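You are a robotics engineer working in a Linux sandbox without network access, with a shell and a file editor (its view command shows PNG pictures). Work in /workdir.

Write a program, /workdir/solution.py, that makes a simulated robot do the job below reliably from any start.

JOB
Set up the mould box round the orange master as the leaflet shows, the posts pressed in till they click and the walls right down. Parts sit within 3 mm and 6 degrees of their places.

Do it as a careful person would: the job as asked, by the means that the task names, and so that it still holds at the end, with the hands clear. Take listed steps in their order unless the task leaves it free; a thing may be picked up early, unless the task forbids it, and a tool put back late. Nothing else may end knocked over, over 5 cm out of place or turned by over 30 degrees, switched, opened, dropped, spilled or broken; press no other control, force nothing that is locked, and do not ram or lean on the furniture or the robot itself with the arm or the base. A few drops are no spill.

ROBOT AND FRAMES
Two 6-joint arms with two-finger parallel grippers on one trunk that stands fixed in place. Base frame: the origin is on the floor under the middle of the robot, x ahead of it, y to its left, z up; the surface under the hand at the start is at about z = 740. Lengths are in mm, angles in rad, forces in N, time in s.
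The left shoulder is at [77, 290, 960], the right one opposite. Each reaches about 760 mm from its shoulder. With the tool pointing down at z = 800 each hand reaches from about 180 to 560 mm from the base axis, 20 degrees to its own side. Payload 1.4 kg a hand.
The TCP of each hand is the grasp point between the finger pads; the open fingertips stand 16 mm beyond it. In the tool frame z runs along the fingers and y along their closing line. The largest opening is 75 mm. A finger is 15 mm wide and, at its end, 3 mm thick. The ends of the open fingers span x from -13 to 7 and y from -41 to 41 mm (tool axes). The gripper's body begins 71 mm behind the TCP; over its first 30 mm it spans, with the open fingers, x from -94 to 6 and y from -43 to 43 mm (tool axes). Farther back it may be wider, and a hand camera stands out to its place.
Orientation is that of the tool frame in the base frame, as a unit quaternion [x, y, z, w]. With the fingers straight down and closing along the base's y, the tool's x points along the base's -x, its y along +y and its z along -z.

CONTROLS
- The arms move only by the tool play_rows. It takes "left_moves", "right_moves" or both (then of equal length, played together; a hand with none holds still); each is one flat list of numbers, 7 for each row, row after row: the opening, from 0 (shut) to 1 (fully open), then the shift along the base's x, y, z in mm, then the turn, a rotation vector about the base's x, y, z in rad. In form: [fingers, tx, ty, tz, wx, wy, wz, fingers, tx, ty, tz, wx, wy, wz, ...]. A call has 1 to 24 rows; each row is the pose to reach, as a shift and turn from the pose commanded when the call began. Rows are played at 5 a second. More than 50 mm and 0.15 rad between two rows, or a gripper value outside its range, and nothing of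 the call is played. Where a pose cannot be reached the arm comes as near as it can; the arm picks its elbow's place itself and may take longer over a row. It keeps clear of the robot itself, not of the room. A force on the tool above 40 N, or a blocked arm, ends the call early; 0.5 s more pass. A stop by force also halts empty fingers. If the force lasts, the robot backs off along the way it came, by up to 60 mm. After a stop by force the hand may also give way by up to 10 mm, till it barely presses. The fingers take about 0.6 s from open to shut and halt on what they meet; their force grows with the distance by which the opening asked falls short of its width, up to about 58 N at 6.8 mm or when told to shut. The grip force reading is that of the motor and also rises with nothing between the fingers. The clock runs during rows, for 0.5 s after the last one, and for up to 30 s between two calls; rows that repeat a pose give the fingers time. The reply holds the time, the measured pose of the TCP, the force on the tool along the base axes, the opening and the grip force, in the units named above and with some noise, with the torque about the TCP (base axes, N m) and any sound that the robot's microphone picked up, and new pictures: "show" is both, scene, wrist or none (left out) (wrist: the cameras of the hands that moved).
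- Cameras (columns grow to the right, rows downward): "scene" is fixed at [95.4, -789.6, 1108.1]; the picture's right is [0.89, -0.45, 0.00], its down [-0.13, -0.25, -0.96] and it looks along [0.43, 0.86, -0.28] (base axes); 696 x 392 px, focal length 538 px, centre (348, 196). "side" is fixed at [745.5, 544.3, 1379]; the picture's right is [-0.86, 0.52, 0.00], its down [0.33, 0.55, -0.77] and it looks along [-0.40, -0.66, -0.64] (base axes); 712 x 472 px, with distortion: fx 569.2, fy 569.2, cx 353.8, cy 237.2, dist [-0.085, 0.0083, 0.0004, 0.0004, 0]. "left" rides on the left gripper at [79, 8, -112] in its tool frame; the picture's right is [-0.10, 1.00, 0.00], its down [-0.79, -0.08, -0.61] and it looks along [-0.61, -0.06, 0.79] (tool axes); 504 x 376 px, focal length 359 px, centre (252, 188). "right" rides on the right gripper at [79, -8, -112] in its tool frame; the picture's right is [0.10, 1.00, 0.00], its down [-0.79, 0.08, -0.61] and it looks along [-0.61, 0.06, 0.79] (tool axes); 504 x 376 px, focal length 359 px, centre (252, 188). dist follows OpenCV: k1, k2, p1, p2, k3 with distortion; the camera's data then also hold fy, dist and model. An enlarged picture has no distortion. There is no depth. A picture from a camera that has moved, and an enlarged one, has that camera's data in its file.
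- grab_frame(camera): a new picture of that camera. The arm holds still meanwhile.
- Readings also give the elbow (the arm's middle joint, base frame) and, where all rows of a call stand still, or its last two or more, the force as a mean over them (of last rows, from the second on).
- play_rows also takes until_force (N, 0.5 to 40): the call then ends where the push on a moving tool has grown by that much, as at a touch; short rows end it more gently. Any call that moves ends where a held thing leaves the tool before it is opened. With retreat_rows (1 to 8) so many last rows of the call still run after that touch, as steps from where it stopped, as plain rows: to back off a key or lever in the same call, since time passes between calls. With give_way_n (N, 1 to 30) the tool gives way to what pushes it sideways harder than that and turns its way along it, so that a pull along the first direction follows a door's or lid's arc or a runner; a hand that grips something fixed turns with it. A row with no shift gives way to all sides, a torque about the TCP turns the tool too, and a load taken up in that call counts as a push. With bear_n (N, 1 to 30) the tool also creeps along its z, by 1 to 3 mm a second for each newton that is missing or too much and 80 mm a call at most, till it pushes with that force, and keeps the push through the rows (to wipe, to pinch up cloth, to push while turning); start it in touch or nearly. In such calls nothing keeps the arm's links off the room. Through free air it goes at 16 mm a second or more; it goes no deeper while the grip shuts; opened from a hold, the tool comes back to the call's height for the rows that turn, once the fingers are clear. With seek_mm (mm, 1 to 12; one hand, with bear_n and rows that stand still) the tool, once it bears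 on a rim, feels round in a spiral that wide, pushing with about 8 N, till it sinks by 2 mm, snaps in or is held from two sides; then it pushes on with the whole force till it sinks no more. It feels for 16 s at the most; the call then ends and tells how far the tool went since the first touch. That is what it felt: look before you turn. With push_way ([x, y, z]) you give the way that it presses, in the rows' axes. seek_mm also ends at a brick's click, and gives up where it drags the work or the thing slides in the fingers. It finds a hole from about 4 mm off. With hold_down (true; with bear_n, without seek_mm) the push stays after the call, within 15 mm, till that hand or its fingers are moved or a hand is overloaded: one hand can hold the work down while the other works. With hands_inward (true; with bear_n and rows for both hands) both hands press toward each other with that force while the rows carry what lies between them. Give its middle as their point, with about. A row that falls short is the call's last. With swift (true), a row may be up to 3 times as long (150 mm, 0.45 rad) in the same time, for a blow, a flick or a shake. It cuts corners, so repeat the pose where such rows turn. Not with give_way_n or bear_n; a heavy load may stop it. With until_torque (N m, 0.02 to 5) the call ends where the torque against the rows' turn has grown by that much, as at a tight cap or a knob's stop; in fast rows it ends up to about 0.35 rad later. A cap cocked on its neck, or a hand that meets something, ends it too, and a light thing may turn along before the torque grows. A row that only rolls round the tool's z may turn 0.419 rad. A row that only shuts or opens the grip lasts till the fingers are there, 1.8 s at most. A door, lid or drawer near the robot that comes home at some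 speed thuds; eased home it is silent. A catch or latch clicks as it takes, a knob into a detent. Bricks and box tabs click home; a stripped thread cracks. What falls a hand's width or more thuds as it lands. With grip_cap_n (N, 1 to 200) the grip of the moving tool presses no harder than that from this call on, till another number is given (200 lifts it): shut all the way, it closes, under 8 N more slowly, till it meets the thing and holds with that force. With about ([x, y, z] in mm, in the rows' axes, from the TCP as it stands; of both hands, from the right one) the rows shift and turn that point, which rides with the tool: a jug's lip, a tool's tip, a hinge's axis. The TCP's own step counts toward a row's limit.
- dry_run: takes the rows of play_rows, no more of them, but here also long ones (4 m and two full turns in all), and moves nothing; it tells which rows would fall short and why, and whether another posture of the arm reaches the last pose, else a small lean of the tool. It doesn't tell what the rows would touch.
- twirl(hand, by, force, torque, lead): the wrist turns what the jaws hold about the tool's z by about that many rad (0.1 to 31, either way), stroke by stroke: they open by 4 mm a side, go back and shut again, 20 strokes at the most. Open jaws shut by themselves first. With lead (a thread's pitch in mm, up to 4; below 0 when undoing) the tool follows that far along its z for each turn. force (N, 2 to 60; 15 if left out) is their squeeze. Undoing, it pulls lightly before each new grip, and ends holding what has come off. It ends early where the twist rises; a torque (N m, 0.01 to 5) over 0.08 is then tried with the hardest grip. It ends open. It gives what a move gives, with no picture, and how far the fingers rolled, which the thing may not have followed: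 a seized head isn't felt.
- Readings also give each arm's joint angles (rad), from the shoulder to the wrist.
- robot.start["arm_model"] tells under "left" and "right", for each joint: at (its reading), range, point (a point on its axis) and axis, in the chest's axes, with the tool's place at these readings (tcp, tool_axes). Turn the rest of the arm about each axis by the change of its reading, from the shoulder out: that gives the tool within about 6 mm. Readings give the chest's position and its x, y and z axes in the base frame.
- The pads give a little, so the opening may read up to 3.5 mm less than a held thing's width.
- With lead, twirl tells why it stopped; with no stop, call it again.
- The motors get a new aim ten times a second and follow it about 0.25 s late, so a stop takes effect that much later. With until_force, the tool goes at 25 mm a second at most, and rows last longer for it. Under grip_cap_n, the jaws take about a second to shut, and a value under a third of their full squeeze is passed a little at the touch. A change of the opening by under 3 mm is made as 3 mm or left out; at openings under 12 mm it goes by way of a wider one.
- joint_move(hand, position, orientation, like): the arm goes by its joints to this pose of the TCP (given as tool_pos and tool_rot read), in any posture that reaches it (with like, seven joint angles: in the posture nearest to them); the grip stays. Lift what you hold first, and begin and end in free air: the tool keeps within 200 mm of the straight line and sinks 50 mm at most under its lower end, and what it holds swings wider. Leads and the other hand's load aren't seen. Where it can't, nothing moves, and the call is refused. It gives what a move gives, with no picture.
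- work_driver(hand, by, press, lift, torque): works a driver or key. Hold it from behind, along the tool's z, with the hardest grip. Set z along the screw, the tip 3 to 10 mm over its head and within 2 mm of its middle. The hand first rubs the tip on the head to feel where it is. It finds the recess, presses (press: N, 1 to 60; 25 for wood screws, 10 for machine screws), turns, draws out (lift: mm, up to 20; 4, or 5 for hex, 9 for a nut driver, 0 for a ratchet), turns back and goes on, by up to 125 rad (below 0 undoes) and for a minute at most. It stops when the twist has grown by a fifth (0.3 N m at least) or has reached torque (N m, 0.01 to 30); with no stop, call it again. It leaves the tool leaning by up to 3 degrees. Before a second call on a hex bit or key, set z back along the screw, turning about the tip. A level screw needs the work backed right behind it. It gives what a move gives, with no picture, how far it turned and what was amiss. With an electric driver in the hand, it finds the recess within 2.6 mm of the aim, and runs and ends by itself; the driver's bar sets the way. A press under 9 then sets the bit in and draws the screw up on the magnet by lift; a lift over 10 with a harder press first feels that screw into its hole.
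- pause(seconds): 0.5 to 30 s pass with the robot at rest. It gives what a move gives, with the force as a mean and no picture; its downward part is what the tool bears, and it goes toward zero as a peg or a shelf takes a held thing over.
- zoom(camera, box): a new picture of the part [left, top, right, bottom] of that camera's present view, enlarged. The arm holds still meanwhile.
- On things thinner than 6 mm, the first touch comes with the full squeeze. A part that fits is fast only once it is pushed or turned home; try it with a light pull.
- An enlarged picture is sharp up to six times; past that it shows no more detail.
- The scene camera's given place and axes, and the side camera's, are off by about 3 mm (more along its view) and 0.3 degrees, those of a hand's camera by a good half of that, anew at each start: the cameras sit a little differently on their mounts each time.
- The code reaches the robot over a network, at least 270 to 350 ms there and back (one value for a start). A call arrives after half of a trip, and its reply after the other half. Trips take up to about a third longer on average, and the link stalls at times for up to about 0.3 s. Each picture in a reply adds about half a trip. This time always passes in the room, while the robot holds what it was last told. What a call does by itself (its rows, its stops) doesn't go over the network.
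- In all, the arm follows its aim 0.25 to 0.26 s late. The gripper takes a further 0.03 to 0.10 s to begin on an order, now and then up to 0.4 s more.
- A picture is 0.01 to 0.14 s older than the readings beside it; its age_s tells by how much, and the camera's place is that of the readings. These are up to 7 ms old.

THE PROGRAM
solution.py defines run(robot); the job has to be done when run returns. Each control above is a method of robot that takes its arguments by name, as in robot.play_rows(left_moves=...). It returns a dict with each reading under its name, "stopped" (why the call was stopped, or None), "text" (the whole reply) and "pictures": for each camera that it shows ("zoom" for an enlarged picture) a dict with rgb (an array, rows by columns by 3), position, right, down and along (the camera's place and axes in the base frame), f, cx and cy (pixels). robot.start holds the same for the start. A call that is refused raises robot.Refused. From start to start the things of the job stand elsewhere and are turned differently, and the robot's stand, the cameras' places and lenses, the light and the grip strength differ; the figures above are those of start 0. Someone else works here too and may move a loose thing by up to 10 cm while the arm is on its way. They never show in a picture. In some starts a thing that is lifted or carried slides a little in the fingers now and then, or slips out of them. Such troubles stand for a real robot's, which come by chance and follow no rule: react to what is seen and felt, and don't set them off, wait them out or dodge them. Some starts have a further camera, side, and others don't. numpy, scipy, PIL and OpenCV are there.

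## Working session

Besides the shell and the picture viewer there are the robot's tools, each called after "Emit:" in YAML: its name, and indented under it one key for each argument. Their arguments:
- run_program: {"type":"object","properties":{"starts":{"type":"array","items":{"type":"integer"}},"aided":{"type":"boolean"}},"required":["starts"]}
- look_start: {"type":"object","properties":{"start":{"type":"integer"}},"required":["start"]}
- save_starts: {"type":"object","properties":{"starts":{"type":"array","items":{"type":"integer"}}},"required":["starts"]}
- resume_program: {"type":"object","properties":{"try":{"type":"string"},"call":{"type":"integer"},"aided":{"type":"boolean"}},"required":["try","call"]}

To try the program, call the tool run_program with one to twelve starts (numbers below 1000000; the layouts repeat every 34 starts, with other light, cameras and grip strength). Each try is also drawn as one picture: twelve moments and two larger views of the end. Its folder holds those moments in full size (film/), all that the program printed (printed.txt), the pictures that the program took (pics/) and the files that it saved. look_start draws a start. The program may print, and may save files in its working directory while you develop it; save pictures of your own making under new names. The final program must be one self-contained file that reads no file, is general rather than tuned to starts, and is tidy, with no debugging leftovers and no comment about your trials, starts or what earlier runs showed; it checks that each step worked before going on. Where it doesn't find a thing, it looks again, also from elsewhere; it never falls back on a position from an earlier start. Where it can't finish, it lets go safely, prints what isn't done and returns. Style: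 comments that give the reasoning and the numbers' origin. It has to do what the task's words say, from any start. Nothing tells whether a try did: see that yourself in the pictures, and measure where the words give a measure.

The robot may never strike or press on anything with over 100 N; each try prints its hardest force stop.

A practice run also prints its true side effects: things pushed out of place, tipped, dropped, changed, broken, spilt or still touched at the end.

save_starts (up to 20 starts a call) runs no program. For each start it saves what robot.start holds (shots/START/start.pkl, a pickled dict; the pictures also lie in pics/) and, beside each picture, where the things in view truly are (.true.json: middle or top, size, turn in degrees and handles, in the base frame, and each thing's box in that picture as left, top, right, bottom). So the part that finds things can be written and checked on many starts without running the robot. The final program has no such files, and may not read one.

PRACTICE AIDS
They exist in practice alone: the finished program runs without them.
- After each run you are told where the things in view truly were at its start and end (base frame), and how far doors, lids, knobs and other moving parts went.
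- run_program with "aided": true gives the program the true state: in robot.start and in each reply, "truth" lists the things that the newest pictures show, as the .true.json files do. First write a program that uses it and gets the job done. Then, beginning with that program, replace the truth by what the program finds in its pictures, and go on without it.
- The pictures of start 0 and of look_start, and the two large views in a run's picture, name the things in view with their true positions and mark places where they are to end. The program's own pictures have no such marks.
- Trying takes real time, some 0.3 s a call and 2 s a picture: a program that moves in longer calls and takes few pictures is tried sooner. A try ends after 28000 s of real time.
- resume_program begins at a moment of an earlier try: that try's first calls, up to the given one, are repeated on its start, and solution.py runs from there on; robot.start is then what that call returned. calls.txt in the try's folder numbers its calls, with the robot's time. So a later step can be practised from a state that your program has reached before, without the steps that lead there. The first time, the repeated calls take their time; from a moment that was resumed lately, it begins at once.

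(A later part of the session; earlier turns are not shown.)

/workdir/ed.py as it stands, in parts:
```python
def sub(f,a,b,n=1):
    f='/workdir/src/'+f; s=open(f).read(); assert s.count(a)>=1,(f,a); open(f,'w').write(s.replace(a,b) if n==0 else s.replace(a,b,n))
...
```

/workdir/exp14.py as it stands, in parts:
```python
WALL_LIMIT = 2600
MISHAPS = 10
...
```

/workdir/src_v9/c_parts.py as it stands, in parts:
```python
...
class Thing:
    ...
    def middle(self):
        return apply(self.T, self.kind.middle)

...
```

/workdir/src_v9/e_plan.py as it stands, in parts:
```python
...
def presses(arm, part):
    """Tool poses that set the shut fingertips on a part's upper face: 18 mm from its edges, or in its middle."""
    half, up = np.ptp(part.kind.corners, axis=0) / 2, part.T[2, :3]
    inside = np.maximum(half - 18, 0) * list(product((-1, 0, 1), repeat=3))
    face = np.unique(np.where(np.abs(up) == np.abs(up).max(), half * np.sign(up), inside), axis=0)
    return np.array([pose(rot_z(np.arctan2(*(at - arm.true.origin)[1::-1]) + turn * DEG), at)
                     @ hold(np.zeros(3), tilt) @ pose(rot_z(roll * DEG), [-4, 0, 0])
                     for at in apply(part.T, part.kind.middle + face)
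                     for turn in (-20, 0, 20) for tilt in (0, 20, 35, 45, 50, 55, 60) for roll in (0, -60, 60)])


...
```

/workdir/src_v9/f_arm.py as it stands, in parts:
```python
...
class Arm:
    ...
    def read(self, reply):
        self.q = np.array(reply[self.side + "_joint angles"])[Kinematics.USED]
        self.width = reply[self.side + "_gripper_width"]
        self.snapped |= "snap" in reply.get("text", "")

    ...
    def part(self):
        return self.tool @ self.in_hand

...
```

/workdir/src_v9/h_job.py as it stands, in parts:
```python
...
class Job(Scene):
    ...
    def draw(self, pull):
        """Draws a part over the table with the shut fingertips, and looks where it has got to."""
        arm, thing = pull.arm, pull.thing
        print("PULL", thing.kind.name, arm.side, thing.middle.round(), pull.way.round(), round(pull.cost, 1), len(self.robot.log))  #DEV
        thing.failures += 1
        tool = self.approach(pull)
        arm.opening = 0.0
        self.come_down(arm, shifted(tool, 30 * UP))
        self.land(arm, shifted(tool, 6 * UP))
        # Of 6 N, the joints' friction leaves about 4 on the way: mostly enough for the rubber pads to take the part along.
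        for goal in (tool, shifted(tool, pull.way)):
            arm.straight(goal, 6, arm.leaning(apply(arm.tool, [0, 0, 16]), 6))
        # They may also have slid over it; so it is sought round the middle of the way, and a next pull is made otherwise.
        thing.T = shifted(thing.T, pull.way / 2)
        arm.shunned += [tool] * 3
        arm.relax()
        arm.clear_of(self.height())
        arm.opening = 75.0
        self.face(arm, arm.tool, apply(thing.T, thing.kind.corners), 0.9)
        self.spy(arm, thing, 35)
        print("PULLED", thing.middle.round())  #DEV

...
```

Emit:
run_program:
  starts: [156,169,149,158,160,163,165,167]
  aided: true

```text
start 156: the program ran to its end; ended at 1837 s after 933 calls; force stops 0; side effects: none; picture: runs/040_start156/film.png
truly, at the start (base frame, mm): mould base plate middle [469.0, 10.0, 752.0], turned -90.0 degrees; fluted master model middle [603.0, 4.0, 756.0], turned -88.0 degrees; long white wall middle [461.0, -222.0, 774.0], turned -86.0 degrees; notched blue wall middle [509.0, -219.0, 774.0], turned -86.0 degrees; long white wall middle [556.0, -216.0, 774.0], turned -86.0 degrees; notched blue wall middle [604.0, -213.0, 774.0], turned -86.0 degrees; yellow bridge bar middle [292.0, 18.0, 749.0], turned 21.0 degrees; red pouring funnel middle [454.0, 291.0, 763.0], turned 89.0 degrees; slotted corner post middle [351.0, 264.0, 750.0], turned 177.0 degrees; slotted corner post middle [333.0, 189.0, 750.0], turned 161.0 degrees; slotted corner post middle [480.0, 210.0, 783.0], turned -82.0 degrees; slotted corner post middle [487.0, 159.0, 783.0], turned -82.0 degrees; post holder middle [458.0, 181.0, 750.0], turned -82.0 degrees; small orange stud middle [441.0, -462.0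, 760.0], turned -90.0 degrees; large teal stud middle [441.0, -420.0, 760.0], turned -90.0 degrees; small orange stud middle [441.0, -378.0, 760.0], turned -90.0 degrees
truly, at the end (base frame, mm): mould base plate middle [469.0, 10.0, 752.0], turned -90.0 degrees; fluted master model middle [469.0, 10.0, 772.0], turned -79.0 degrees; long white wall middle [511.0, 11.0, 782.0], turned -90.0 degrees; notched blue wall middle [469.0, 65.0, 782.0], turned 180.0 degrees; long white wall middle [427.0, 10.0, 782.0], turned -90.0 degrees; notched blue wall middle [625.0, -212.0, 762.0], turned -85.0 degrees; yellow bridge bar middle [292.0, 18.0, 749.0], turned 21.0 degrees; red pouring funnel middle [454.0, 291.0, 763.0], turned 89.0 degrees; slotted corner post middle [427.0, 65.0, 780.0], turned -180.0 degrees; slotted corner post middle [427.0, -45.0, 780.0], turned 180.0 degrees; slotted corner post middle [511.0, 65.0, 780.0], turned -180.0 degrees; slotted corner post middle [511.0, -45.0, 780.0], turned -91.0 degrees; small orange stud middle [441.0, -462.0, 760.0], turned -90.0 degrees; large teal stud middle [441.0, -420.0, 760.0], turned -90.0 degrees; small orange stud middle [441.0, -378.0, 760.0], turned -90.0 degrees; stud holder middle [462.0, -420.0, 749.0], turned -90.0 degrees
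cal 14 1.0 [array([ 0.5, -0. , -0.1,  0.9,  1.4, -2.5]), array([ 0.4,  0.1, -1.2, -3.6, -1.1, -1.7])]
DRILL post lift [334. 188. 786.] 340
TROUBLE Moved the post slipped out 343
TROUBLE Moved the post slipped out 430
TROUBLE Moved the master slipped out 545
DRILL white wall lift [ 457. -222.  820.] 644
TROUBLE Moved the white wall slipped out 647
DRILL blue wall lift [ 600. -212.  815.] 770
TROUBLE Moved the blue wall slipped out 773
PULL blue wall right [ 633. -208.  762.] [-45.   0.   0.] 92.4 786
TROUBLE Moved the blue wall isn't where it was 800
PULL blue wall right [ 631. -210.  763.] [-45.   0.   0.] 92.2 813
TROUBLE Moved the blue wall isn't where it was 826
PULL blue wall right [ 632. -210.  763.] [-45.   0.   0.] 92.3 839
TROUBLE Moved the blue wall isn't where it was 851
PULL blue wall right [ 631. -210.  762.] [-45.   0.   0.] 92.4 864
TROUBLE Moved the blue wall isn't where it was 880
PULL blue wall right [ 630. -210.  762.] [-45.   0.   0.] 92.3 893
TROUBLE Moved the blue wall isn't where it was 905
PULL blue wall right [ 628. -210.  762.] [-45.   0.   0.] 92.0 918
TROUBLE Moved the blue wall isn't where it was 930
Stopped: the blue wall isn't where it was.
Not built in: 1 x blue wall, 1 x bridge, 1 x funnel.
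cpu 329 s, wall 1238 s, 933 calls {'play_rows': [486, 505.2], 'joint_move': [35, 12.0], 'grab_frame': [178, 82.2], 'zoom': [231, 109.7], 'pause': [3, 0.9]}

start 169: the program ran to its end; ended at 1749 s after 906 calls; force stops 0; side effects: none; picture: runs/040_start169/film.png
truly, at the start (base frame, mm): mould base plate middle [377.0, 20.0, 752.0], turned -170.0 degrees; fluted master model middle [584.0, -45.0, 756.0], turned -154.0 degrees; long white wall middle [409.0, -194.0, 774.0], turned -91.0 degrees; notched blue wall middle [457.0, -194.0, 774.0], turned -91.0 degrees; long white wall middle [505.0, -195.0, 774.0], turned -91.0 degrees; notched blue wall middle [553.0, -195.0, 774.0], turned -91.0 degrees; yellow bridge bar middle [663.0, -180.0, 749.0], turned 101.0 degrees; red pouring funnel middle [652.0, 93.0, 763.0], turned 130.0 degrees; slotted corner post middle [363.0, 283.0, 750.0], turned -109.0 degrees; slotted corner post middle [337.0, 244.0, 750.0], turned -73.0 degrees; slotted corner post middle [457.0, 335.0, 750.0], turned 123.0 degrees; slotted corner post middle [421.0, 159.0, 783.0], turned -106.0 degrees; post holder middle [403.0, 191.0, 750.0], turned -106.0 degrees; small orange stud middle [441.0, -462.0, 760.0], turned -90.0 degrees; large teal stud middle [441.0, -420.0, 760.0], turned -90.0 degrees; small orange stud middle [441.0, -378.0, 760.0], turned -90.0 degrees
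truly, at the end (base frame, mm): mould base plate middle [377.0, 20.0, 752.0], turned -170.0 degrees; fluted master model middle [376.0, 20.0, 772.0], turned -175.0 degrees; long white wall middle [369.0, 61.0, 782.0], turned 10.0 degrees; notched blue wall middle [323.0, 10.0, 782.0], turned -80.0 degrees; long white wall middle [384.0, -22.0, 782.0], turned -170.0 degrees; notched blue wall middle [431.0, 29.0, 782.0], turned -80.0 degrees; yellow bridge bar middle [376.0, 18.0, 805.0], turned 10.0 degrees; red pouring funnel middle [375.0, 18.0, 822.0], turned -83.0 degrees; slotted corner post middle [424.0, 71.0, 780.0], turned 100.0 degrees; slotted corner post middle [315.0, 51.0, 780.0], turned 100.0 degrees; slotted corner post middle [330.0, -31.0, 780.0], turned -81.0 degrees; slotted corner post middle [438.0, -12.0, 780.0], turned -80.0 degrees; large teal stud middle [441.0, -420.0, 760.0], turned -90.0 degrees; small orange stud middle [441.0, -462.0, 760.0], turned -90.0 degrees; small orange stud middle [441.0, -378.0, 760.0], turned -90.0 degrees; stud holder middle [462.0, -420.0, 749.0], turned -90.0 degrees
cal 14 1.9 [array([ 0.1, -0.1, -0.3, -2.6,  2. , -1. ]), array([ 0. ,  0.3,  0. ,  1.2,  1.1, -2.8])]
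DRILL white wall lift [ 408. -192.  826.] 577
TROUBLE Moved the white wall slipped out 580
DRILL blue wall lift [ 455. -195.  801.] 689
TROUBLE Moved the blue wall slipped out 694
DRILL funnel lift [649.  98. 801.] 810
TROUBLE Moved the funnel slipped out 813
The mould box is set up.
cpu 234 s, wall 1210 s, 906 calls {'play_rows': [466, 545.8], 'joint_move': [32, 11.8], 'grab_frame': [173, 86.1], 'zoom': [232, 115.5], 'pause': [3, 1.1]}

start 149: the program ran to its end; ended at 1634 s after 863 calls; force stops 0; side effects: none; picture: runs/040_start149/film.png
truly, at the start (base frame, mm): mould base plate middle [560.0, -39.0, 752.0], turned 72.0 degrees; fluted master model middle [354.0, -134.0, 756.0], turned 123.0 degrees; long white wall middle [473.0, -235.0, 774.0], turned -110.0 degrees; notched blue wall middle [518.0, -251.0, 774.0], turned -110.0 degrees; long white wall middle [564.0, -267.0, 774.0], turned -110.0 degrees; notched blue wall middle [609.0, -284.0, 774.0], turned -110.0 degrees; yellow bridge bar middle [480.0, 294.0, 749.0], turned 90.0 degrees; red pouring funnel middle [552.0, 347.0, 763.0], turned 102.0 degrees; slotted corner post middle [409.0, 231.0, 750.0], turned -16.0 degrees; slotted corner post middle [350.0, 132.0, 750.0], turned -117.0 degrees; slotted corner post middle [496.0, 160.0, 783.0], turned -90.0 degrees; slotted corner post middle [496.0, 108.0, 783.0], turned -90.0 degrees; post holder middle [470.0, 134.0, 750.0], turned -90.0 degrees; funnel holder middle [566.0, 205.0, 752.0], turned -90.0 degrees; wall holder middle [541.0, -259.0, 750.0], turned -110.0 degrees; small orange stud middle [441.0, -428.0, 760.0], turned -90.0 degrees
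truly, at the end (base frame, mm): mould base plate middle [560.0, -39.0, 752.0], turned 72.0 degrees; fluted master model middle [560.0, -39.0, 772.0], turned 90.0 degrees; long white wall middle [520.0, -26.0, 782.0], turned -108.0 degrees; notched blue wall middle [543.0, -91.0, 782.0], turned 162.0 degrees; long white wall middle [600.0, -51.0, 782.0], turned -108.0 degrees; notched blue wall middle [577.0, 14.0, 782.0], turned 162.0 degrees; yellow bridge bar middle [560.0, -37.0, 805.0], turned 72.0 degrees; red pouring funnel middle [560.0, -37.0, 822.0], turned 70.0 degrees; slotted corner post middle [503.0, -78.0, 780.0], turned 162.0 degrees; slotted corner post middle [537.0, 27.0, 780.0], turned 162.0 degrees; slotted corner post middle [583.0, -104.0, 780.0], turned -109.0 degrees; slotted corner post middle [617.0, 1.0, 780.0], turned -109.0 degrees; small orange stud middle [441.0, -428.0, 760.0], turned -90.0 degrees; large teal stud middle [441.0, -470.0, 760.0], turned -90.0 degrees; small orange stud middle [441.0, -512.0, 760.0], turned -90.0 degrees; stud holder middle [462.0, -470.0, 749.0], turned -90.0 degrees
cal 14 1.0 [array([ 0.3,  0.2, -0.7,  1.5, -0.3,  2.3]), array([ 0.1,  0. , -0.6, -1.4,  0. , -3.9])]
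DRILL post lift [345. 133. 785.] 331
TROUBLE Moved the post slipped out 334
TROUBLE Trouble the post isn't under the hand 353
TROUBLE Moved the post isn't where it was 359
DRILL white wall lift [ 558. -267.  790.] 550
DRILL blue wall lift [ 512. -252.  803.] 670
TROUBLE Moved the blue wall slipped out 673
The mould box is set up.
cpu 206 s, wall 1080 s, 863 calls {'play_rows': [448, 507.8], 'joint_move': [34, 12.0], 'grab_frame': [164, 80.5], 'zoom': [214, 107.2], 'pause': [3, 1.2]}

start 158: the program ran to its end; ended at 2510 s after 995 calls; force stops 0; side effects: none; picture: runs/040_start158/film.png
truly, at the start (base frame, mm): mould base plate middle [479.0, 19.0, 752.0], turned -104.0 degrees; fluted master model middle [624.0, -27.0, 756.0], turned -173.0 degrees; long white wall middle [468.0, -157.0, 774.0], turned -101.0 degrees; notched blue wall middle [515.0, -166.0, 774.0], turned -101.0 degrees; long white wall middle [562.0, -175.0, 774.0], turned -101.0 degrees; notched blue wall middle [609.0, -184.0, 774.0], turned -101.0 degrees; yellow bridge bar middle [643.0, 134.0, 749.0], turned 85.0 degrees; red pouring funnel middle [263.0, 165.0, 763.0], turned -13.0 degrees; slotted corner post middle [360.0, 264.0, 750.0], turned 101.0 degrees; slotted corner post middle [349.0, 95.0, 750.0], turned -113.0 degrees; slotted corner post middle [484.0, 258.0, 783.0], turned -84.0 degrees; slotted corner post middle [489.0, 207.0, 783.0], turned -84.0 degrees; post holder middle [461.0, 230.0, 750.0], turned -84.0 degrees; small orange stud middle [441.0, -462.0, 760.0], turned -90.0 degrees; large teal stud middle [441.0, -420.0, 760.0], turned -90.0 degrees; small orange stud middle [441.0, -378.0, 760.0], turned -90.0 degrees
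truly, at the end (base frame, mm): mould base plate middle [479.0, 19.0, 752.0], turned -104.0 degrees; fluted master model middle [479.0, 19.0, 772.0], turned 172.0 degrees; long white wall middle [438.0, 29.0, 782.0], turned -104.0 degrees; notched blue wall middle [515.0, -166.0, 774.0], turned -101.0 degrees; long white wall middle [582.0, -181.0, 762.0], turned -101.0 degrees; notched blue wall middle [612.0, -185.0, 774.0], turned -101.0 degrees; yellow bridge bar middle [643.0, 134.0, 749.0], turned 85.0 degrees; red pouring funnel middle [263.0, 165.0, 763.0], turned -13.0 degrees; slotted corner post middle [452.0, 83.0, 780.0], turned 165.0 degrees; slotted corner post middle [424.0, -24.0, 780.0], turned 165.0 degrees; slotted corner post middle [533.0, 62.0, 780.0], turned -105.0 degrees; slotted corner post middle [506.0, -45.0, 780.0], turned -104.0 degrees; mould box leaflet middle [804.0, 46.0, 873.0], turned -90.0 degrees; wall holder middle [539.0, -171.0, 750.0], turned -101.0 degrees; funnel holder middle [566.0, 255.0, 752.0], turned -90.0 degrees; post holder middle [459.0, 230.0, 750.0], turned -84.0 degrees
cal 14 1.5 [array([ 0.2,  0.1, -0.1,  0.9,  0.5,  3.3]), array([-0.6,  0.7, -0.3,  1. , -1.4, -0.3])]
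DRILL white wall lift [ 556. -176.  811.] 514
TROUBLE Moved the white wall slipped out 517
PULL white wall right [ 582. -181.  762.] [-39. -22.   0.] 63.6 530
TROUBLE Moved the white wall isn't where it was 541
TROUBLE Trouble the white wall wasn't gripped 572
TROUBLE Moved the white wall wasn't gripped 582
TROUBLE Trouble the white wall wasn't gripped 603
TROUBLE Moved the white wall wasn't gripped 614
TROUBLE Trouble the white wall wasn't gripped 660
TROUBLE Moved the white wall wasn't gripped 670
TROUBLE Trouble the white wall wasn't gripped 961
TROUBLE Moved the white wall wasn't gripped 971
WATCHDOG wall limit
cpu 1504 s, wall 2604 s, 995 calls {'play_rows': [458, 618.9], 'joint_move': [27, 9.6], 'grab_frame': [237, 125.0], 'zoom': [272, 146.2], 'pause': [1, 0.3]}

start 160: the program ran to its end; ended at 1444 s after 774 calls; force stops 0; side effects: none; picture: runs/040_start160/film.png
truly, at the start (base frame, mm): mould base plate middle [407.0, -43.0, 752.0], turned 36.0 degrees; fluted master model middle [375.0, 266.0, 756.0], turned -91.0 degrees; long white wall middle [345.0, -229.0, 774.0], turned -97.0 degrees; notched blue wall middle [392.0, -234.0, 774.0], turned -97.0 degrees; long white wall middle [440.0, -240.0, 774.0], turned -97.0 degrees; notched blue wall middle [488.0, -245.0, 774.0], turned -97.0 degrees; yellow bridge bar middle [603.0, 70.0, 749.0], turned -61.0 degrees; red pouring funnel middle [338.0, 155.0, 763.0], turned 76.0 degrees; slotted corner post middle [348.0, 214.0, 750.0], turned -179.0 degrees; slotted corner post middle [355.0, 90.0, 750.0], turned -150.0 degrees; slotted corner post middle [493.0, 172.0, 783.0], turned -89.0 degrees; slotted corner post middle [494.0, 120.0, 783.0], turned -89.0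 degrees; wall holder middle [416.0, -237.0, 750.0], turned -97.0 degrees; post holder middle [468.0, 146.0, 750.0], turned -89.0 degrees; small orange stud middle [441.0, -428.0, 760.0], turned -90.0 degrees; funnel holder middle [566.0, 205.0, 752.0], turned -90.0 degrees
truly, at the end (base frame, mm): mould base plate middle [407.0, -43.0, 752.0], turned 36.0 degrees; fluted master model middle [407.0, -43.0, 772.0], turned -56.0 degrees; long white wall middle [382.0, -9.0, 782.0], turned -144.0 degrees; notched blue wall middle [451.0, -10.0, 782.0], turned -54.0 degrees; long white wall middle [431.0, -77.0, 782.0], turned -144.0 degrees; notched blue wall middle [362.0, -75.0, 782.0], turned -54.0 degrees; yellow bridge bar middle [407.0, -42.0, 805.0], turned 36.0 degrees; red pouring funnel middle [406.0, -42.0, 822.0], turned -54.0 degrees; slotted corner post middle [387.0, -109.0, 780.0], turned -144.0 degrees; slotted corner post middle [338.0, -41.0, 780.0], turned 126.0 degrees; slotted corner post middle [476.0, -45.0, 780.0], turned -144.0 degrees; slotted corner post middle [427.0, 23.0, 780.0], turned -54.0 degrees; small orange stud middle [441.0, -428.0, 760.0], turned -90.0 degrees; large teal stud middle [441.0, -470.0, 760.0], turned -90.0 degrees; small orange stud middle [441.0, -512.0, 760.0], turned -90.0 degrees; stud holder middle [462.0, -470.0, 749.0], turned -90.0 degrees
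cal 14 1.9 [array([ 0.4, -0.4, -0.1,  2.6,  1.6,  2.4]), array([-0.5,  0.2, -0.6,  0.3, -1.5, -2.8])]
DRILL white wall lift [ 344. -226.  802.] 502
DRILL blue wall lift [ 389. -233.  812.] 540
TROUBLE Moved the blue wall slipped out 543
DRILL bridge lift [596.  74. 786.] 659
TROUBLE Moved the bridge slipped out 662
The mould box is set up.
cpu 160 s, wall 939 s, 774 calls {'play_rows': [390, 431.6], 'joint_move': [29, 10.6], 'grab_frame': [147, 72.2], 'zoom': [205, 101.7], 'pause': [3, 1.1]}

start 163: the program ran to its end; ended at 1523 s after 807 calls; force stops 0; side effects: none; picture: runs/040_start163/film.png
truly, at the start (base frame, mm): mould base plate middle [464.0, -45.0, 752.0], turned -41.0 degrees; fluted master model middle [692.0, 201.0, 756.0], turned 145.0 degrees; long white wall middle [425.0, -247.0, 774.0], turned -111.0 degrees; notched blue wall middle [470.0, -264.0, 774.0], turned -111.0 degrees; long white wall middle [515.0, -281.0, 774.0], turned -111.0 degrees; notched blue wall middle [560.0, -298.0, 774.0], turned -111.0 degrees; yellow bridge bar middle [653.0, -139.0, 749.0], turned -73.0 degrees; red pouring funnel middle [633.0, 41.0, 763.0], turned -9.0 degrees; slotted corner post middle [402.0, 169.0, 750.0], turned 53.0 degrees; slotted corner post middle [415.0, 99.0, 750.0], turned 146.0 degrees; slotted corner post middle [524.0, 254.0, 750.0], turned 17.0 degrees; slotted corner post middle [528.0, 114.0, 783.0], turned -90.0 degrees; wall holder middle [493.0, -273.0, 750.0], turned -111.0 degrees; small orange stud middle [491.0, -428.0, 760.0], turned -90.0 degrees; small orange stud middle [533.0, -428.0, 760.0], turned -90.0 degrees; large teal stud middle [491.0, -470.0, 760.0], turned -90.0 degrees
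truly, at the end (base frame, mm): mould base plate middle [464.0, -45.0, 752.0], turned -41.0 degrees; fluted master model middle [464.0, -45.0, 772.0], turned 74.0 degrees; long white wall middle [491.0, -13.0, 782.0], turned -41.0 degrees; notched blue wall middle [505.0, -81.0, 782.0], turned -131.0 degrees; long white wall middle [436.0, -77.0, 782.0], turned 139.0 degrees; notched blue wall middle [423.0, -9.0, 782.0], turned -131.0 degrees; yellow bridge bar middle [464.0, -45.0, 805.0], turned 139.0 degrees; red pouring funnel middle [464.0, -45.0, 822.0], turned -20.0 degrees; slotted corner post middle [478.0, -113.0, 780.0], turned -132.0 degrees; slotted corner post middle [395.0, -41.0, 780.0], turned 139.0 degrees; slotted corner post middle [450.0, 23.0, 780.0], turned -131.0 degrees; slotted corner post middle [533.0, -50.0, 780.0], turned -133.0 degrees; small orange stud middle [493.0, -430.0, 760.0], turned -96.0 degrees; large teal stud middle [492.0, -471.0, 760.0], turned -90.0 degrees; small orange stud middle [492.0, -513.0, 760.0], turned -90.0 degrees; stud holder middle [513.0, -471.0, 749.0], turned -90.0 degrees
cal 14 1.7 [array([ 0.3,  0.1, -0.2,  0.5,  1.3, -3.2]), array([-0.1,  0.4,  0.2,  2.6,  0.8,  1.1])]
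DRILL white wall lift [ 512. -281.  787.] 538
DRILL blue wall lift [ 556. -299.  821.] 579
TROUBLE Moved the blue wall slipped out 582
DRILL bridge lift [ 644. -144.  774.] 701
TROUBLE Moved the bridge slipped out 704
The mould box is set up.
cpu 160 s, wall 974 s, 807 calls {'play_rows': [413, 465.2], 'joint_move': [31, 11.7], 'grab_frame': [151, 74.5], 'zoom': [209, 103.0], 'pause': [3, 1.0]}

start 165: the program ran to its end; ended at 1841 s after 976 calls; force stops 0; side effects: none; picture: runs/040_start165/film.png
truly, at the start (base frame, mm): mould base plate middle [433.0, -61.0, 752.0], turned -15.0 degrees; fluted master model middle [587.0, 10.0, 756.0], turned -53.0 degrees; long white wall middle [455.0, -305.0, 774.0], turned -61.0 degrees; notched blue wall middle [497.0, -282.0, 774.0], turned -61.0 degrees; long white wall middle [539.0, -258.0, 774.0], turned -61.0 degrees; notched blue wall middle [581.0, -235.0, 774.0], turned -61.0 degrees; yellow bridge bar middle [668.0, 156.0, 749.0], turned -90.0 degrees; red pouring funnel middle [628.0, -121.0, 763.0], turned 6.0 degrees; slotted corner post middle [360.0, 189.0, 750.0], turned 81.0 degrees; slotted corner post middle [382.0, 97.0, 750.0], turned 83.0 degrees; slotted corner post middle [443.0, 262.0, 750.0], turned -139.0 degrees; slotted corner post middle [489.0, 111.0, 783.0], turned -93.0 degrees; post holder middle [464.0, 138.0, 750.0], turned -93.0 degrees; large teal stud middle [441.0, -470.0, 760.0], turned -90.0 degrees; small orange stud middle [441.0, -512.0, 760.0], turned -90.0 degrees; small orange stud middle [441.0, -428.0, 760.0], turned -90.0 degrees
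truly, at the end (base frame, mm): mould base plate middle [433.0, -61.0, 752.0], turned -15.0 degrees; fluted master model middle [432.0, -61.0, 772.0], turned -98.0 degrees; long white wall middle [422.0, -102.0, 782.0], turned -15.0 degrees; notched blue wall middle [379.0, -47.0, 782.0], turned -105.0 degrees; long white wall middle [443.0, -21.0, 782.0], turned -15.0 degrees; notched blue wall middle [486.0, -76.0, 782.0], turned 75.0 degrees; yellow bridge bar middle [432.0, -62.0, 805.0], turned -15.0 degrees; red pouring funnel middle [432.0, -62.0, 822.0], turned -39.0 degrees; slotted corner post middle [475.0, -116.0, 780.0], turned -105.0 degrees; slotted corner post middle [369.0, -87.0, 780.0], turned 165.0 degrees; slotted corner post middle [391.0, -6.0, 780.0], turned 165.0 degrees; slotted corner post middle [497.0, -35.0, 780.0], turned -105.0 degrees; small orange stud middle [441.0, -428.0, 760.0], turned -90.0 degrees; large teal stud middle [441.0, -470.0, 760.0], turned -90.0 degrees; small orange stud middle [441.0, -512.0, 760.0], turned -90.0 degrees; stud holder middle [462.0, -470.0, 749.0], turned -90.0 degrees
cal 14 1.7 [array([-0.3,  0.5, -0.1, -0.3,  0.3, -2.7]), array([-0. , -0.4,  0.3,  1.5,  1. , -0.5])]
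DRILL post lift [381.  97. 782.] 403
TROUBLE Moved the post slipped out 406
TROUBLE Moved the post slipped out 538
TROUBLE Trouble the post isn't under the hand 578
TROUBLE Moved the post isn't where it was 588
DRILL white wall lift [ 537. -262.  790.] 695
DRILL blue wall lift [ 492. -285.  812.] 818
TROUBLE Moved the blue wall slipped out 821
The mould box is set up.
cpu 265 s, wall 1237 s, 976 calls {'play_rows': [479, 518.5], 'joint_move': [35, 13.3], 'grab_frame': [193, 94.1], 'zoom': [266, 131.4], 'pause': [3, 1.1]}

start 167: the program ran to its end; ended at 1338 s after 729 calls; force stops 0; side effects: none; picture: runs/040_start167/film.png
truly, at the start (base frame, mm): mould base plate middle [426.0, -47.0, 752.0], turned -176.0 degrees; fluted master model middle [643.0, 172.0, 756.0], turned -67.0 degrees; long white wall middle [406.0, -225.0, 774.0], turned -87.0 degrees; notched blue wall middle [454.0, -222.0, 774.0], turned -87.0 degrees; long white wall middle [502.0, -220.0, 774.0], turned -87.0 degrees; notched blue wall middle [550.0, -217.0, 774.0], turned -87.0 degrees; yellow bridge bar middle [613.0, -66.0, 749.0], turned 35.0 degrees; red pouring funnel middle [574.0, 86.0, 763.0], turned -126.0 degrees; slotted corner post middle [358.0, 134.0, 750.0], turned 48.0 degrees; slotted corner post middle [431.0, 107.0, 783.0], turned -96.0 degrees; slotted corner post middle [488.0, 153.0, 783.0], turned -96.0 degrees; slotted corner post middle [482.0, 101.0, 783.0], turned -96.0 degrees; wall holder middle [478.0, -221.0, 750.0], turned -87.0 degrees; teal t-shirt middle [371.0, 689.0, 766.0], its own corners (two of the hem, then the upper outer ends) [[389.0, 681.0, 741.0], [355.0, 740.0, 741.0], [333.0, 776.0, 745.0], [437.0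, 616.0, 741.0]], the middle of its top edge [371.0, 804.0, 741.0], 24% lying open; small orange stud middle [441.0, -428.0, 760.0], turned -90.0 degrees; small orange stud middle [483.0, -428.0, 760.0], turned -90.0 degrees
truly, at the end (base frame, mm): mould base plate middle [426.0, -47.0, 752.0], turned -176.0 degrees; fluted master model middle [426.0, -46.0, 772.0], turned -107.0 degrees; long white wall middle [423.0, -5.0, 782.0], turned -176.0 degrees; notched blue wall middle [371.0, -50.0, 782.0], turned -86.0 degrees; long white wall middle [428.0, -89.0, 782.0], turned -176.0 degrees; notched blue wall middle [481.0, -43.0, 782.0], turned -86.0 degrees; yellow bridge bar middle [425.0, -46.0, 805.0], turned 4.0 degrees; red pouring funnel middle [425.0, -45.0, 822.0], turned -92.0 degrees; slotted corner post middle [374.0, -92.0, 780.0], turned 93.0 degrees; slotted corner post middle [484.0, -85.0, 780.0], turned -87.0 degrees; slotted corner post middle [369.0, -8.0, 780.0], turned 4.0 degrees; slotted corner post middle [478.0, -1.0, 780.0], turned -176.0 degrees; small orange stud middle [441.0, -428.0, 760.0], turned -90.0 degrees; large teal stud middle [441.0, -470.0, 760.0], turned -90.0 degrees; small orange stud middle [441.0, -512.0, 760.0], turned -90.0 degrees; stud holder middle [462.0, -470.0, 749.0], turned -90.0 degrees
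cal 14 1.9 [array([-1.2,  0.5, -0.3,  0.6, -2.2,  1.6]), array([-0.6,  0.5, -0.4, -0.7, -1.3, -0.2])]
DRILL post lift [482. 159. 805.] 316
DRILL white wall lift [ 499. -219.  789.] 456
DRILL blue wall lift [ 450. -222.  802.] 566
TROUBLE Moved the blue wall slipped out 569
TROUBLE Trouble the bridge lies otherwise than it did 639
The mould box is set up.
cpu 137 s, wall 863 s, 729 calls {'play_rows': [349, 389.5], 'joint_move': [27, 10.4], 'grab_frame': [139, 70.2], 'zoom': [211, 107.9], 'pause': [3, 1.5]}
```

```bash
cd /workdir; python3 - <<'E'
import glob,re,collections
C=collections.Counter(); n=0; runs=collections.Counter()
for f in sorted(glob.glob('runs/0*/printed.txt')):
    t=open(f).read().split('\n')
    if not any(l.startswith('cal ') for l in t): continue
    n+=1; last=-99; got=False
    for l in t:
        if l.startswith('DRILL'): last=int(l.split()[-1])
        m=re.match(r'TROUBLE Moved the (.*) slipped out (\d+)',l)
        if m and int(m.group(2))-last>8:
            C[m.group(1)]+=1; got=True
            if 'wall' in m.group(1): print(f,l,'OK' if any('is set up' in x for x in t) else 'FAIL')
    runs[got]+=1
print(n,C,runs)
E
python3 nl.py runs/040_start156 770 830 | cut -c1-190
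```

```text
runs/023_start148/printed.txt TROUBLE Moved the blue wall slipped out 757 OK
runs/023_start153/printed.txt TROUBLE Moved the white wall slipped out 461 OK
155 Counter({'post': 11, 'master': 2, 'blue wall': 1, 'white wall': 1}) Counter({False: 142, True: 13})
772 trouble the blue wall slipped out
777 plate r 0.73 [-0.5  0.4 -0.7  0.  -0.   0.2]
779 fallen? blue wall 0.81 [ 641.7 -209.   750.5]
785 fallen blue wall 0.82 [ 607.1 -212.1  760. ] up [-0.0, 1.0, -0.0]
788 take right blue wall [-0.5 -1.8 -1.9 -0.1  0.1 -0.3] 0
799 trouble the blue wall isn't where it was
804 plate r 0.72 [-0.  -0.2 -0.1  0.  -0.2  0. ]
806 fallen? blue wall 0.78 [ 637.9 -210.3  750.5]
812 fallen blue wall 0.80 [ 604.7 -212.   760.6] up [-0.0, 1.0, -0.0]
815 take right blue wall [ 0.2 -1.3 -1.8 -0.   0.1 -0.3] 0
825 trouble the blue wall isn't where it was
830 plate r 0.73 [-0.2  0.4 -0.2  0.1 -0.1 -0. ]
```

View /workdir/runs/040_start156/film.png

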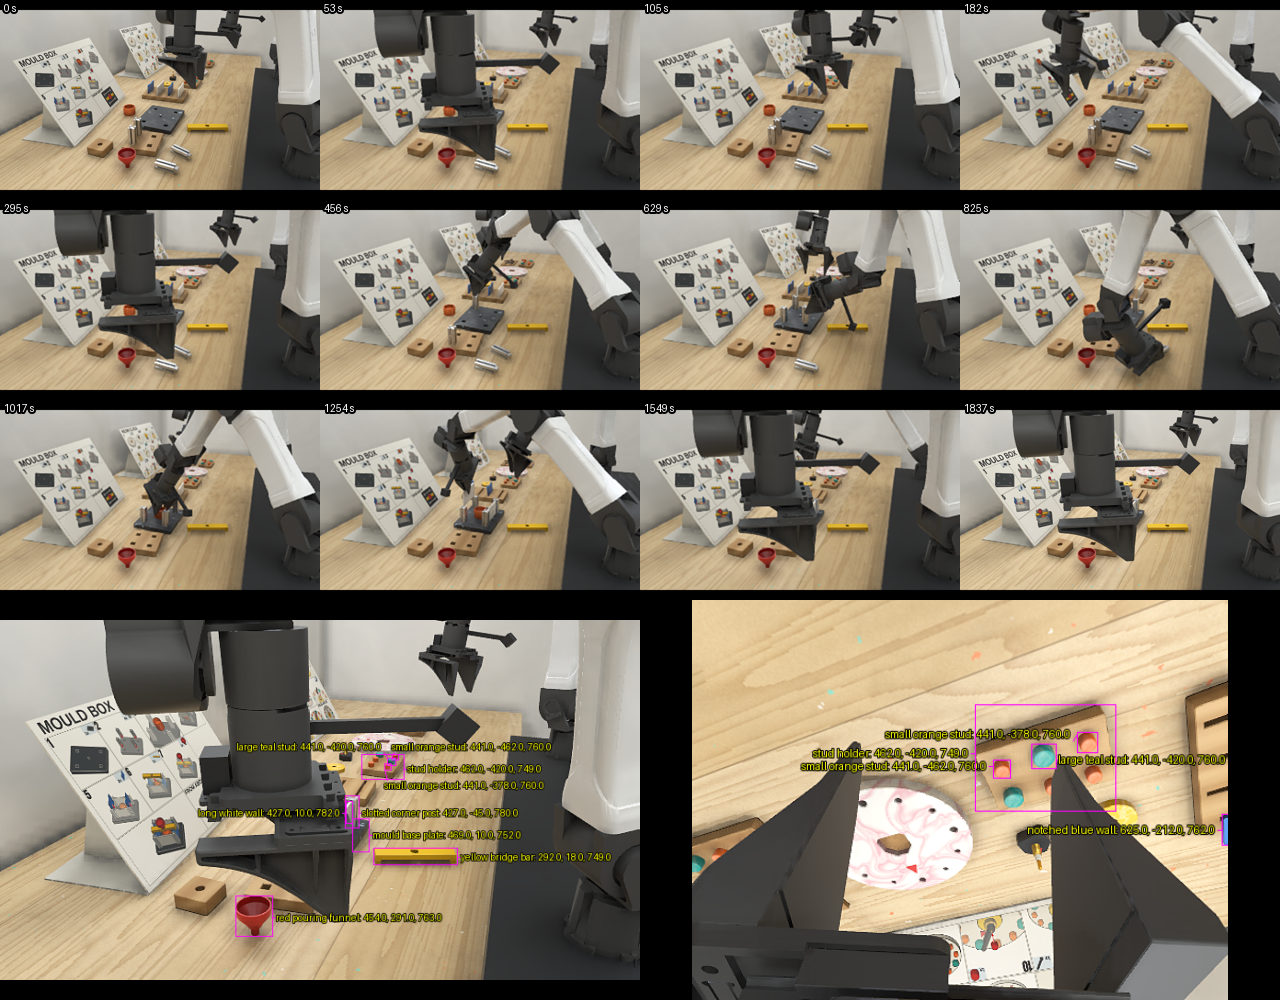

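```bash
cd /workdir; grep -h "way\|before\|after" runs/03[45]_start187/printed.txt | cut -c1-140; python3 - <<'E'
import pickle,numpy as np
np.set_printoptions(precision=2,suppress=True,linewidth=200)
for run,side,lo,hi in (('040_start156','right',786,826),('039_start187','right',41,60),('039_start187','left',25,40),('040_start158','right',530,542)):
  d=pickle.load(open('runs/%s/log.pkl'%run,'rb')); print(run)
  for i,(n,kw,r) in list(enumerate(d['log']))[lo:hi]:
    if n=='play_rows' and side+'_moves' in kw and r[side+'_gripper_width']<2:
        rows=kw[side+'_moves']
        print(i, len(rows)//7, np.array(rows[-6:-3]).round(), np.array(r[side+'_tool_pos']), np.array(r[side+'_wrist_force']), np.degrees(np.array(r[side+'_joint angles'])).round(0), (r['stopped'] or '')[:100])
  for n in d['notes']:
    if n[1]=='take' and lo<=n[0]<hi: print(n[0],n[2], n[5][:3,3], (n[5]@n[6]).round(2)[:3].tolist())
E
```

```text
before [708.0, 55.0, 749.0] 64.0
way (55, 20, -60) 2.1437233812185537
after [([701.0, 58.0, 749.0], 59.0, 0)]
before [701.0, 58.0, 749.0] 59.0
way (55, 20, -60) 2.0720384017257754
after [([693.0, 52.0, 749.0], 55.0, 0)]
before [693.0, 52.0, 749.0] 55.0
way (60, 10, -60) 4.556834511696502
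after [([686.0, 35.0, 749.0], 55.0, 0)]
before [708.0, 55.0, 749.0] 64.0
way (55, 20, -60) 2.8281123017089853
after [([691.0, 41.0, 749.0], 62.0, 0)]
before [691.0, 41.0, 749.0] 62.0
way (50, 0, 60) 2.6617271731146546
after [([679.0, 44.0, 749.0], 58.0, 0)]
before [679.0, 44.0, 749.0] 58.0
way (45, 20, -60) 2.5288970250287117
after [([682.0, 45.0, 749.0], 57.0, 0)]
before [682.0, 45.0, 749.0] 57.0
way (50, 20, -60) 2.5489744693843677
after [([665.0, 31.0, 749.0], 56.0, 0)]
040_start156
789 9 [ 49. -10. -80.] [ 624.8 -232.2  801.9] [-0.1 -0.1  2. ] [ 7. 57.  0. 64. 28. 91.  2.] 
790 6 [ -1.   2. -24.] [ 625.1 -232.1  779.5] [-0.2  0.   1.5] [ 7. 59.  0. 65. 25. 91.  2.] 
791 3 [ 2. -1. 11.] [ 623.6 -233.1  777.8] [ 3.4 -0.2 -0.8] [ 7. 59.  0. 66. 24. 92.  2.] 
792 3 [2. 0. 0.] [ 625.4 -233.5  777.2] [2.1 0.5 0.3] [ 7. 59.  0. 66. 23. 92.  2.] 
793 8 [-35.  -5. -50.] [ 619.7 -235.8  772. ] [-6.5 -0.8  8.8] [ 7. 60.  0. 65. 26. 92.  2.] 
794 24 [-43.   4.  13.] [ 588.4 -235.1  765.9] [4.  0.5 3.7] [ 7. 51.  0. 85. 11. 92.  3.] 
795 2 [0. 0. 0.] [ 588.4 -235.   766. ] [ 5.5 -0.4  1.6] [ 7. 51.  0. 85. 11. 92.  3.] 
796 4 [39. -1. 24.] [ 589.6 -235.9  766.6] [ 1.7 -0.5  1.1] [ 7. 51.  0. 85. 11. 92.  3.] 
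797 12 [ 4. -0. 95.] [ 588.5 -235.8  848.8] [-0.7 -0.8 -1.1] [ 7. 43.  0. 79. 25. 92.  3.] 
816 10 [ 48. -10. -80.] [ 622.1 -234.7  801.8] [0.5 0.5 0.8] [  5.  58.   0.  61.  32.  79. -17.] 
817 6 [ -1.   1. -24.] [ 621.  -235.   777.3] [-1.   0.2  1.3] [  5.  60.   0.  64.  28.  79. -17.] 
818 3 [ 5.  1. 10.] [ 624.3 -234.3  778.1] [-0.1  0.6  0.4] [  5.  60.   0.  64.  27.  79. -17.] 
819 7 [-35.  -3. -48.] [ 618.4 -235.5  771.9] [-4.9 -0.7  7.5] [  5.  61.   0.  63.  28.  78. -17.] 
820 24 [-42.   0.  12.] [ 586.8 -236.9  766.1] [5.3 0.  3.3] [  5.  52.   0.  83.  14.  79. -17.] 
821 3 [-1. -0.  0.] [ 585.7 -237.2  766.1] [5.9 0.9 2.3] [  5.  52.   0.  83.  14.  79. -17.] 
822 4 [37.  2. 23.] [ 586.7 -237.3  766.4] [-1.9 -0.1  0.5] [  5.  52.   0.  83.  14.  79. -17.] 
823 12 [ 4. -0. 95.] [ 587.2 -237.3  848.5] [-0.4  0.1 -0.9] [  5.  44.   0.  77.  28.  79. -17.] 
788 right [ 606.64 -213.86  760.58] [[-0.81, -0.12, 0.57, 621.97], [-0.1, 0.99, 0.07, -230.31], [-0.57, -0.0, -0.82, 779.1]]
815 right [ 604.96 -213.32  760.84] [[-0.73, -0.45, 0.51, 619.8], [-0.37, 0.89, 0.26, -232.7], [-0.57, 0.0, -0.82, 779.35]]
039_start187
48 17 [ 78.   1. -42.] [666.8   5.2 803.4] [-0.4  0.   1. ] [ 26.  68.   0.  56.   8.  72. -77.] 
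49 6 [ -2.   3. -24.] [666.4   6.6 779.2] [3.6 2.3 0.2] [ 26.  71.   0.  56.   5.  72. -77.] 
50 7 [-32. -19. -63.] [665.    5.4 771.1] [-5.8 -2.4  8.5] [ 26.  72.   0.  56.   5.  72. -77.] 
51 24 [-36. -20.  13.] [633.1 -12.3 771.2] [1.9 1.1 4.2] [ 26.  62.   0.  76.  -8.  72. -78.] 
52 5 [-4. -2.  0.] [630.2 -14.  771.3] [3.1 1.9 3.9] [ 26.  62.   0.  78.  -9.  72. -78.] 
53 4 [37. 22. 52.] [630.8 -12.3 773.9] [-1.4 -1.1  0.6] [ 26.  61.   0.  78. -10.  72. -78.] 
54 12 [  2.   2. 101.] [630.  -14.  857.3] [-2.5 -0.2 -1. ] [ 26.  51.   0.  76.   3.  72. -78.] 
47 right [680.77  58.7  737.1 ] [[0.42, -0.74, 0.52, 660.34], [-0.82, -0.07, 0.56, 3.09], [-0.38, -0.66, -0.64, 768.71]]
039_start187
30 12 [ 92.  21. -44.] [694.6 117.1 795.8] [ 1.3 -0.8  1.4] [ 13.  73.   0.  42.  20.  71. -19.] 
31 6 [ -1.  -2. -24.] [694.4 116.3 773.9] [ 0.4 -0.1  1.5] [ 13.  75.   0.  43.  17.  72. -19.] 
32 7 [-35.  10. -58.] [693.2 116.1 765. ] [-2.9  0.1  7.3] [ 13.  75.   0.  44.  15.  71. -19.] 
33 24 [-32.  -1.  14.] [657.7 121.6 748.4] [ 5.9 -0.5  1.3] [ 13.  67.   0.  65.   3.  72. -18.] 
34 9 [-12.   1.   1.] [646.1 123.5 748. ] [ 5.8 -1.1  2.5] [ 13.  64.   0.  71.   0.  73. -18.] 
35 4 [33. -3. 29.] [647.4 123.6 749.1] [-1.8  0.5  0.2] [ 13.  64.   0.  70.   0.  73. -18.] 
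36 13 [  4.  -1. 116.] [646.6 124.1 849.7] [ 0.9  0.6 -1.2] [ 13.  53.   0.  66.  16.  73. -18.] 
29 left [681.19  61.93 739.16] [[-0.52, 0.59, 0.62, 687.8], [0.38, 0.81, -0.45, 116.35], [-0.77, 0.0, -0.64, 770.78]]
040_start158
533 17 [ 30. -26. -60.] [ 579.6 -212.7  818.8] [1.1 0.6 0.6] [ 10.  38.   0. 104.  -9.  90.   0.] 
534 7 [ -0.   0. -24.] [ 580.  -212.9  794.7] [-0.2  0.2  1.9] [ 10.  41.   0. 105. -13.  90.   0.] 
535 6 [-35.  -4. -45.] [ 575.9 -212.8  785.7] [-2.4  0.4  8.5] [ 10.  42.   0. 105. -13.  90.   0.] 
536 19 [-33. -23.  15.] [ 536.7 -232.5  779.1] [4.  1.5 1. ] [  8.  37.   0. 118. -21.  88.  -1.] 
537 4 [28. 10. 22.] [ 537.  -231.7  779.7] [-0.4  0.6 -0.4] [  8.  37.   0. 118. -21.  88.  -2.] 
538 14 [ 2.  1. 95.] [ 535.4 -231.5  864.7] [-0.5 -0.6 -1.7] [  8.  24.   0. 114.  -4.  88.  -2.] 
532 right [ 557.67 -178.56  756.86] [[-0.7, -0.17, 0.7, 576.49], [-0.11, 0.98, 0.13, -216.96], [-0.71, 0.01, -0.71, 781.54]]
```

```bash
cd /workdir; python3 - <<'E'
from ed import *
sub('e_plan.py','''    """Tool poses that set the shut fingertips on a part's upper face: 18 mm from its edges, or in its middle."""''','''    """Tool poses that set the shut fingertips on a part's upper face: 18 mm from its edges, or in its middle.

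    The hand is rolled so that one corner of a tip bears; the tips' edges would slide over the part.
    """''')
sub('e_plan.py',"for roll in (0, -60, 60)])","for roll in (-60, 60)])")
sub('h_job.py',"mostly enough for the rubber pads to take the part along.","mostly enough to take the part along.")
s=open('exp14.py').read().replace('WALL_LIMIT = 2600','WALL_LIMIT = 1600'); open('exp14.py','w').write(s)
E
timeout 500 python3 t70.py 4 32 2>&1 | tail -5; ./build.sh exp14.py
```

```text
L32/0 l x36 s48 :37  5s
L32/1 PULLl[-45.   0.]:72 r x36 s15 :11  10s
L32/2 PULLl[-45.   0.]:74 r x36 s15 :12  9s
L32/3 r x50 s15 >15 l x0 s0 :2  6s
```

Emit:
run_program:
  starts: [156,158]
  aided: true

```text
start 156: the program ran to its end; ended at 1757 s after 929 calls; force stops 0; side effects: none; picture: runs/041_start156/film.png
truly, at the start (base frame, mm): mould base plate middle [469.0, 10.0, 752.0], turned -90.0 degrees; fluted master model middle [603.0, 4.0, 756.0], turned -88.0 degrees; long white wall middle [461.0, -222.0, 774.0], turned -86.0 degrees; notched blue wall middle [509.0, -219.0, 774.0], turned -86.0 degrees; long white wall middle [556.0, -216.0, 774.0], turned -86.0 degrees; notched blue wall middle [604.0, -213.0, 774.0], turned -86.0 degrees; yellow bridge bar middle [292.0, 18.0, 749.0], turned 21.0 degrees; red pouring funnel middle [454.0, 291.0, 763.0], turned 89.0 degrees; slotted corner post middle [351.0, 264.0, 750.0], turned 177.0 degrees; slotted corner post middle [333.0, 189.0, 750.0], turned 161.0 degrees; slotted corner post middle [480.0, 210.0, 783.0], turned -82.0 degrees; slotted corner post middle [487.0, 159.0, 783.0], turned -82.0 degrees; post holder middle [458.0, 181.0, 750.0], turned -82.0 degrees; small orange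 stud middle [441.0, -462.0, 760.0], turned -90.0 degrees; large teal stud middle [441.0, -420.0, 760.0], turned -90.0 degrees; small orange stud middle [441.0, -378.0, 760.0], turned -90.0 degrees
truly, at the end (base frame, mm): mould base plate middle [469.0, 10.0, 752.0], turned -90.0 degrees; fluted master model middle [468.0, 10.0, 772.0], turned -133.0 degrees; long white wall middle [511.0, 11.0, 782.0], turned -90.0 degrees; notched blue wall middle [468.0, 65.0, 782.0], turned -180.0 degrees; long white wall middle [427.0, 10.0, 782.0], turned -90.0 degrees; notched blue wall middle [468.0, -45.0, 782.0], turned 0.0 degrees; yellow bridge bar middle [468.0, 11.0, 805.0], turned 90.0 degrees; red pouring funnel middle [467.0, 11.0, 822.0], turned 44.0 degrees; slotted corner post middle [427.0, 65.0, 780.0], turned -180.0 degrees; slotted corner post middle [427.0, -45.0, 780.0], turned 180.0 degrees; slotted corner post middle [511.0, 65.0, 780.0], turned 180.0 degrees; slotted corner post middle [511.0, -45.0, 780.0], turned -90.0 degrees; small orange stud middle [441.0, -462.0, 760.0], turned -90.0 degrees; large teal stud middle [441.0, -420.0, 760.0], turned -90.0 degrees; small orange stud middle [441.0, -378.0, 760.0], turned -90.0 degrees; stud holder middle [462.0, -420.0, 749.0], turned -90.0 degrees
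cal 14 1.0 [array([ 0.5, -0. , -0.1,  0.8,  1.4, -2.4]), array([ 0.4,  0.1, -1.3, -3.6, -1.1, -1.8])]
DRILL post lift [330. 189. 785.] 343
TROUBLE Moved the post slipped out 346
DRILL white wall lift [ 458. -222.  821.] 589
TROUBLE Moved the white wall slipped out 592
DRILL blue wall lift [ 602. -210.  814.] 708
TROUBLE Moved the blue wall slipped out 711
PULL blue wall right [ 632. -209.  762.] [-45.   0.   0.] 94.3 724
PULLED [ 608. -209.  757.]
PULL blue wall right [ 608. -209.  757.] [ -0. -45.   0.] 102.8 735
PULLED [ 603. -233.  753.]
PULL blue wall right [ 603. -233.  753.] [ -0. -45.   0.] 101.2 747
TROUBLE Moved the blue wall isn't where it was 759
The mould box is set up.
cpu 269 s, wall 1087 s, 929 calls {'play_rows': [468, 577.6], 'joint_move': [34, 13.5], 'grab_frame': [175, 91.7], 'zoom': [249, 136.1], 'pause': [3, 1.1]}

start 158: the program ran to its end; ended at 1862 s after 795 calls; force stops 0; side effects: none; picture: runs/041_start158/film.png
truly, at the start (base frame, mm): mould base plate middle [479.0, 19.0, 752.0], turned -104.0 degrees; fluted master model middle [624.0, -27.0, 756.0], turned -173.0 degrees; long white wall middle [468.0, -157.0, 774.0], turned -101.0 degrees; notched blue wall middle [515.0, -166.0, 774.0], turned -101.0 degrees; long white wall middle [562.0, -175.0, 774.0], turned -101.0 degrees; notched blue wall middle [609.0, -184.0, 774.0], turned -101.0 degrees; yellow bridge bar middle [643.0, 134.0, 749.0], turned 85.0 degrees; red pouring funnel middle [263.0, 165.0, 763.0], turned -13.0 degrees; slotted corner post middle [360.0, 264.0, 750.0], turned 101.0 degrees; slotted corner post middle [349.0, 95.0, 750.0], turned -113.0 degrees; slotted corner post middle [484.0, 258.0, 783.0], turned -84.0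 degrees; slotted corner post middle [489.0, 207.0, 783.0], turned -84.0 degrees; post holder middle [461.0, 230.0, 750.0], turned -84.0 degrees; small orange stud middle [441.0, -462.0, 760.0], turned -90.0 degrees; large teal stud middle [441.0, -420.0, 760.0], turned -90.0 degrees; small orange stud middle [441.0, -378.0, 760.0], turned -90.0 degrees
truly, at the end (base frame, mm): mould base plate middle [479.0, 19.0, 752.0], turned -104.0 degrees; fluted master model middle [479.0, 19.0, 772.0], turned 172.0 degrees; long white wall middle [438.0, 29.0, 782.0], turned -104.0 degrees; notched blue wall middle [515.0, -166.0, 774.0], turned -101.0 degrees; long white wall middle [580.0, -182.0, 762.0], turned -102.0 degrees; notched blue wall middle [612.0, -185.0, 774.0], turned -101.0 degrees; yellow bridge bar middle [643.0, 134.0, 749.0], turned 85.0 degrees; red pouring funnel middle [263.0, 165.0, 763.0], turned -13.0 degrees; slotted corner post middle [452.0, 83.0, 780.0], turned 165.0 degrees; slotted corner post middle [424.0, -24.0, 780.0], turned 165.0 degrees; slotted corner post middle [533.0, 62.0, 780.0], turned -104.0 degrees; slotted corner post middle [506.0, -44.0, 780.0], turned -104.0 degrees; funnel holder middle [566.0, 255.0, 752.0], turned -90.0 degrees; post holder middle [459.0, 230.0, 750.0], turned -84.0 degrees; mould box leaflet middle [804.0, 46.0, 873.0], turned -90.0 degrees; large teal stud middle [441.0, -420.0, 760.0], turned -90.0 degrees
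cal 14 1.8 [array([ 0.3,  0.1, -0. ,  0.8,  0.4,  3.5]), array([-0.5,  0.6, -0.2,  1. , -1.4, -0.3])]
DRILL white wall lift [ 557. -175.  813.] 522
TROUBLE Moved the white wall slipped out 525
PULL white wall right [ 582. -181.  762.] [-39. -22.   0.] 64.1 538
TROUBLE Moved the white wall isn't where it was 549
PULL white wall right [ 582. -181.  761.] [-39. -22.   0.] 64.6 562
TROUBLE Moved the white wall isn't where it was 574
TROUBLE Trouble the white wall wasn't gripped 618
TROUBLE Moved the white wall wasn't gripped 628
WATCHDOG wall limit
cpu 924 s, wall 1600 s, 795 calls {'play_rows': [364, 495.1], 'joint_move': [22, 8.3], 'grab_frame': [178, 86.1], 'zoom': [230, 114.5], 'pause': [1, 0.4]}
```

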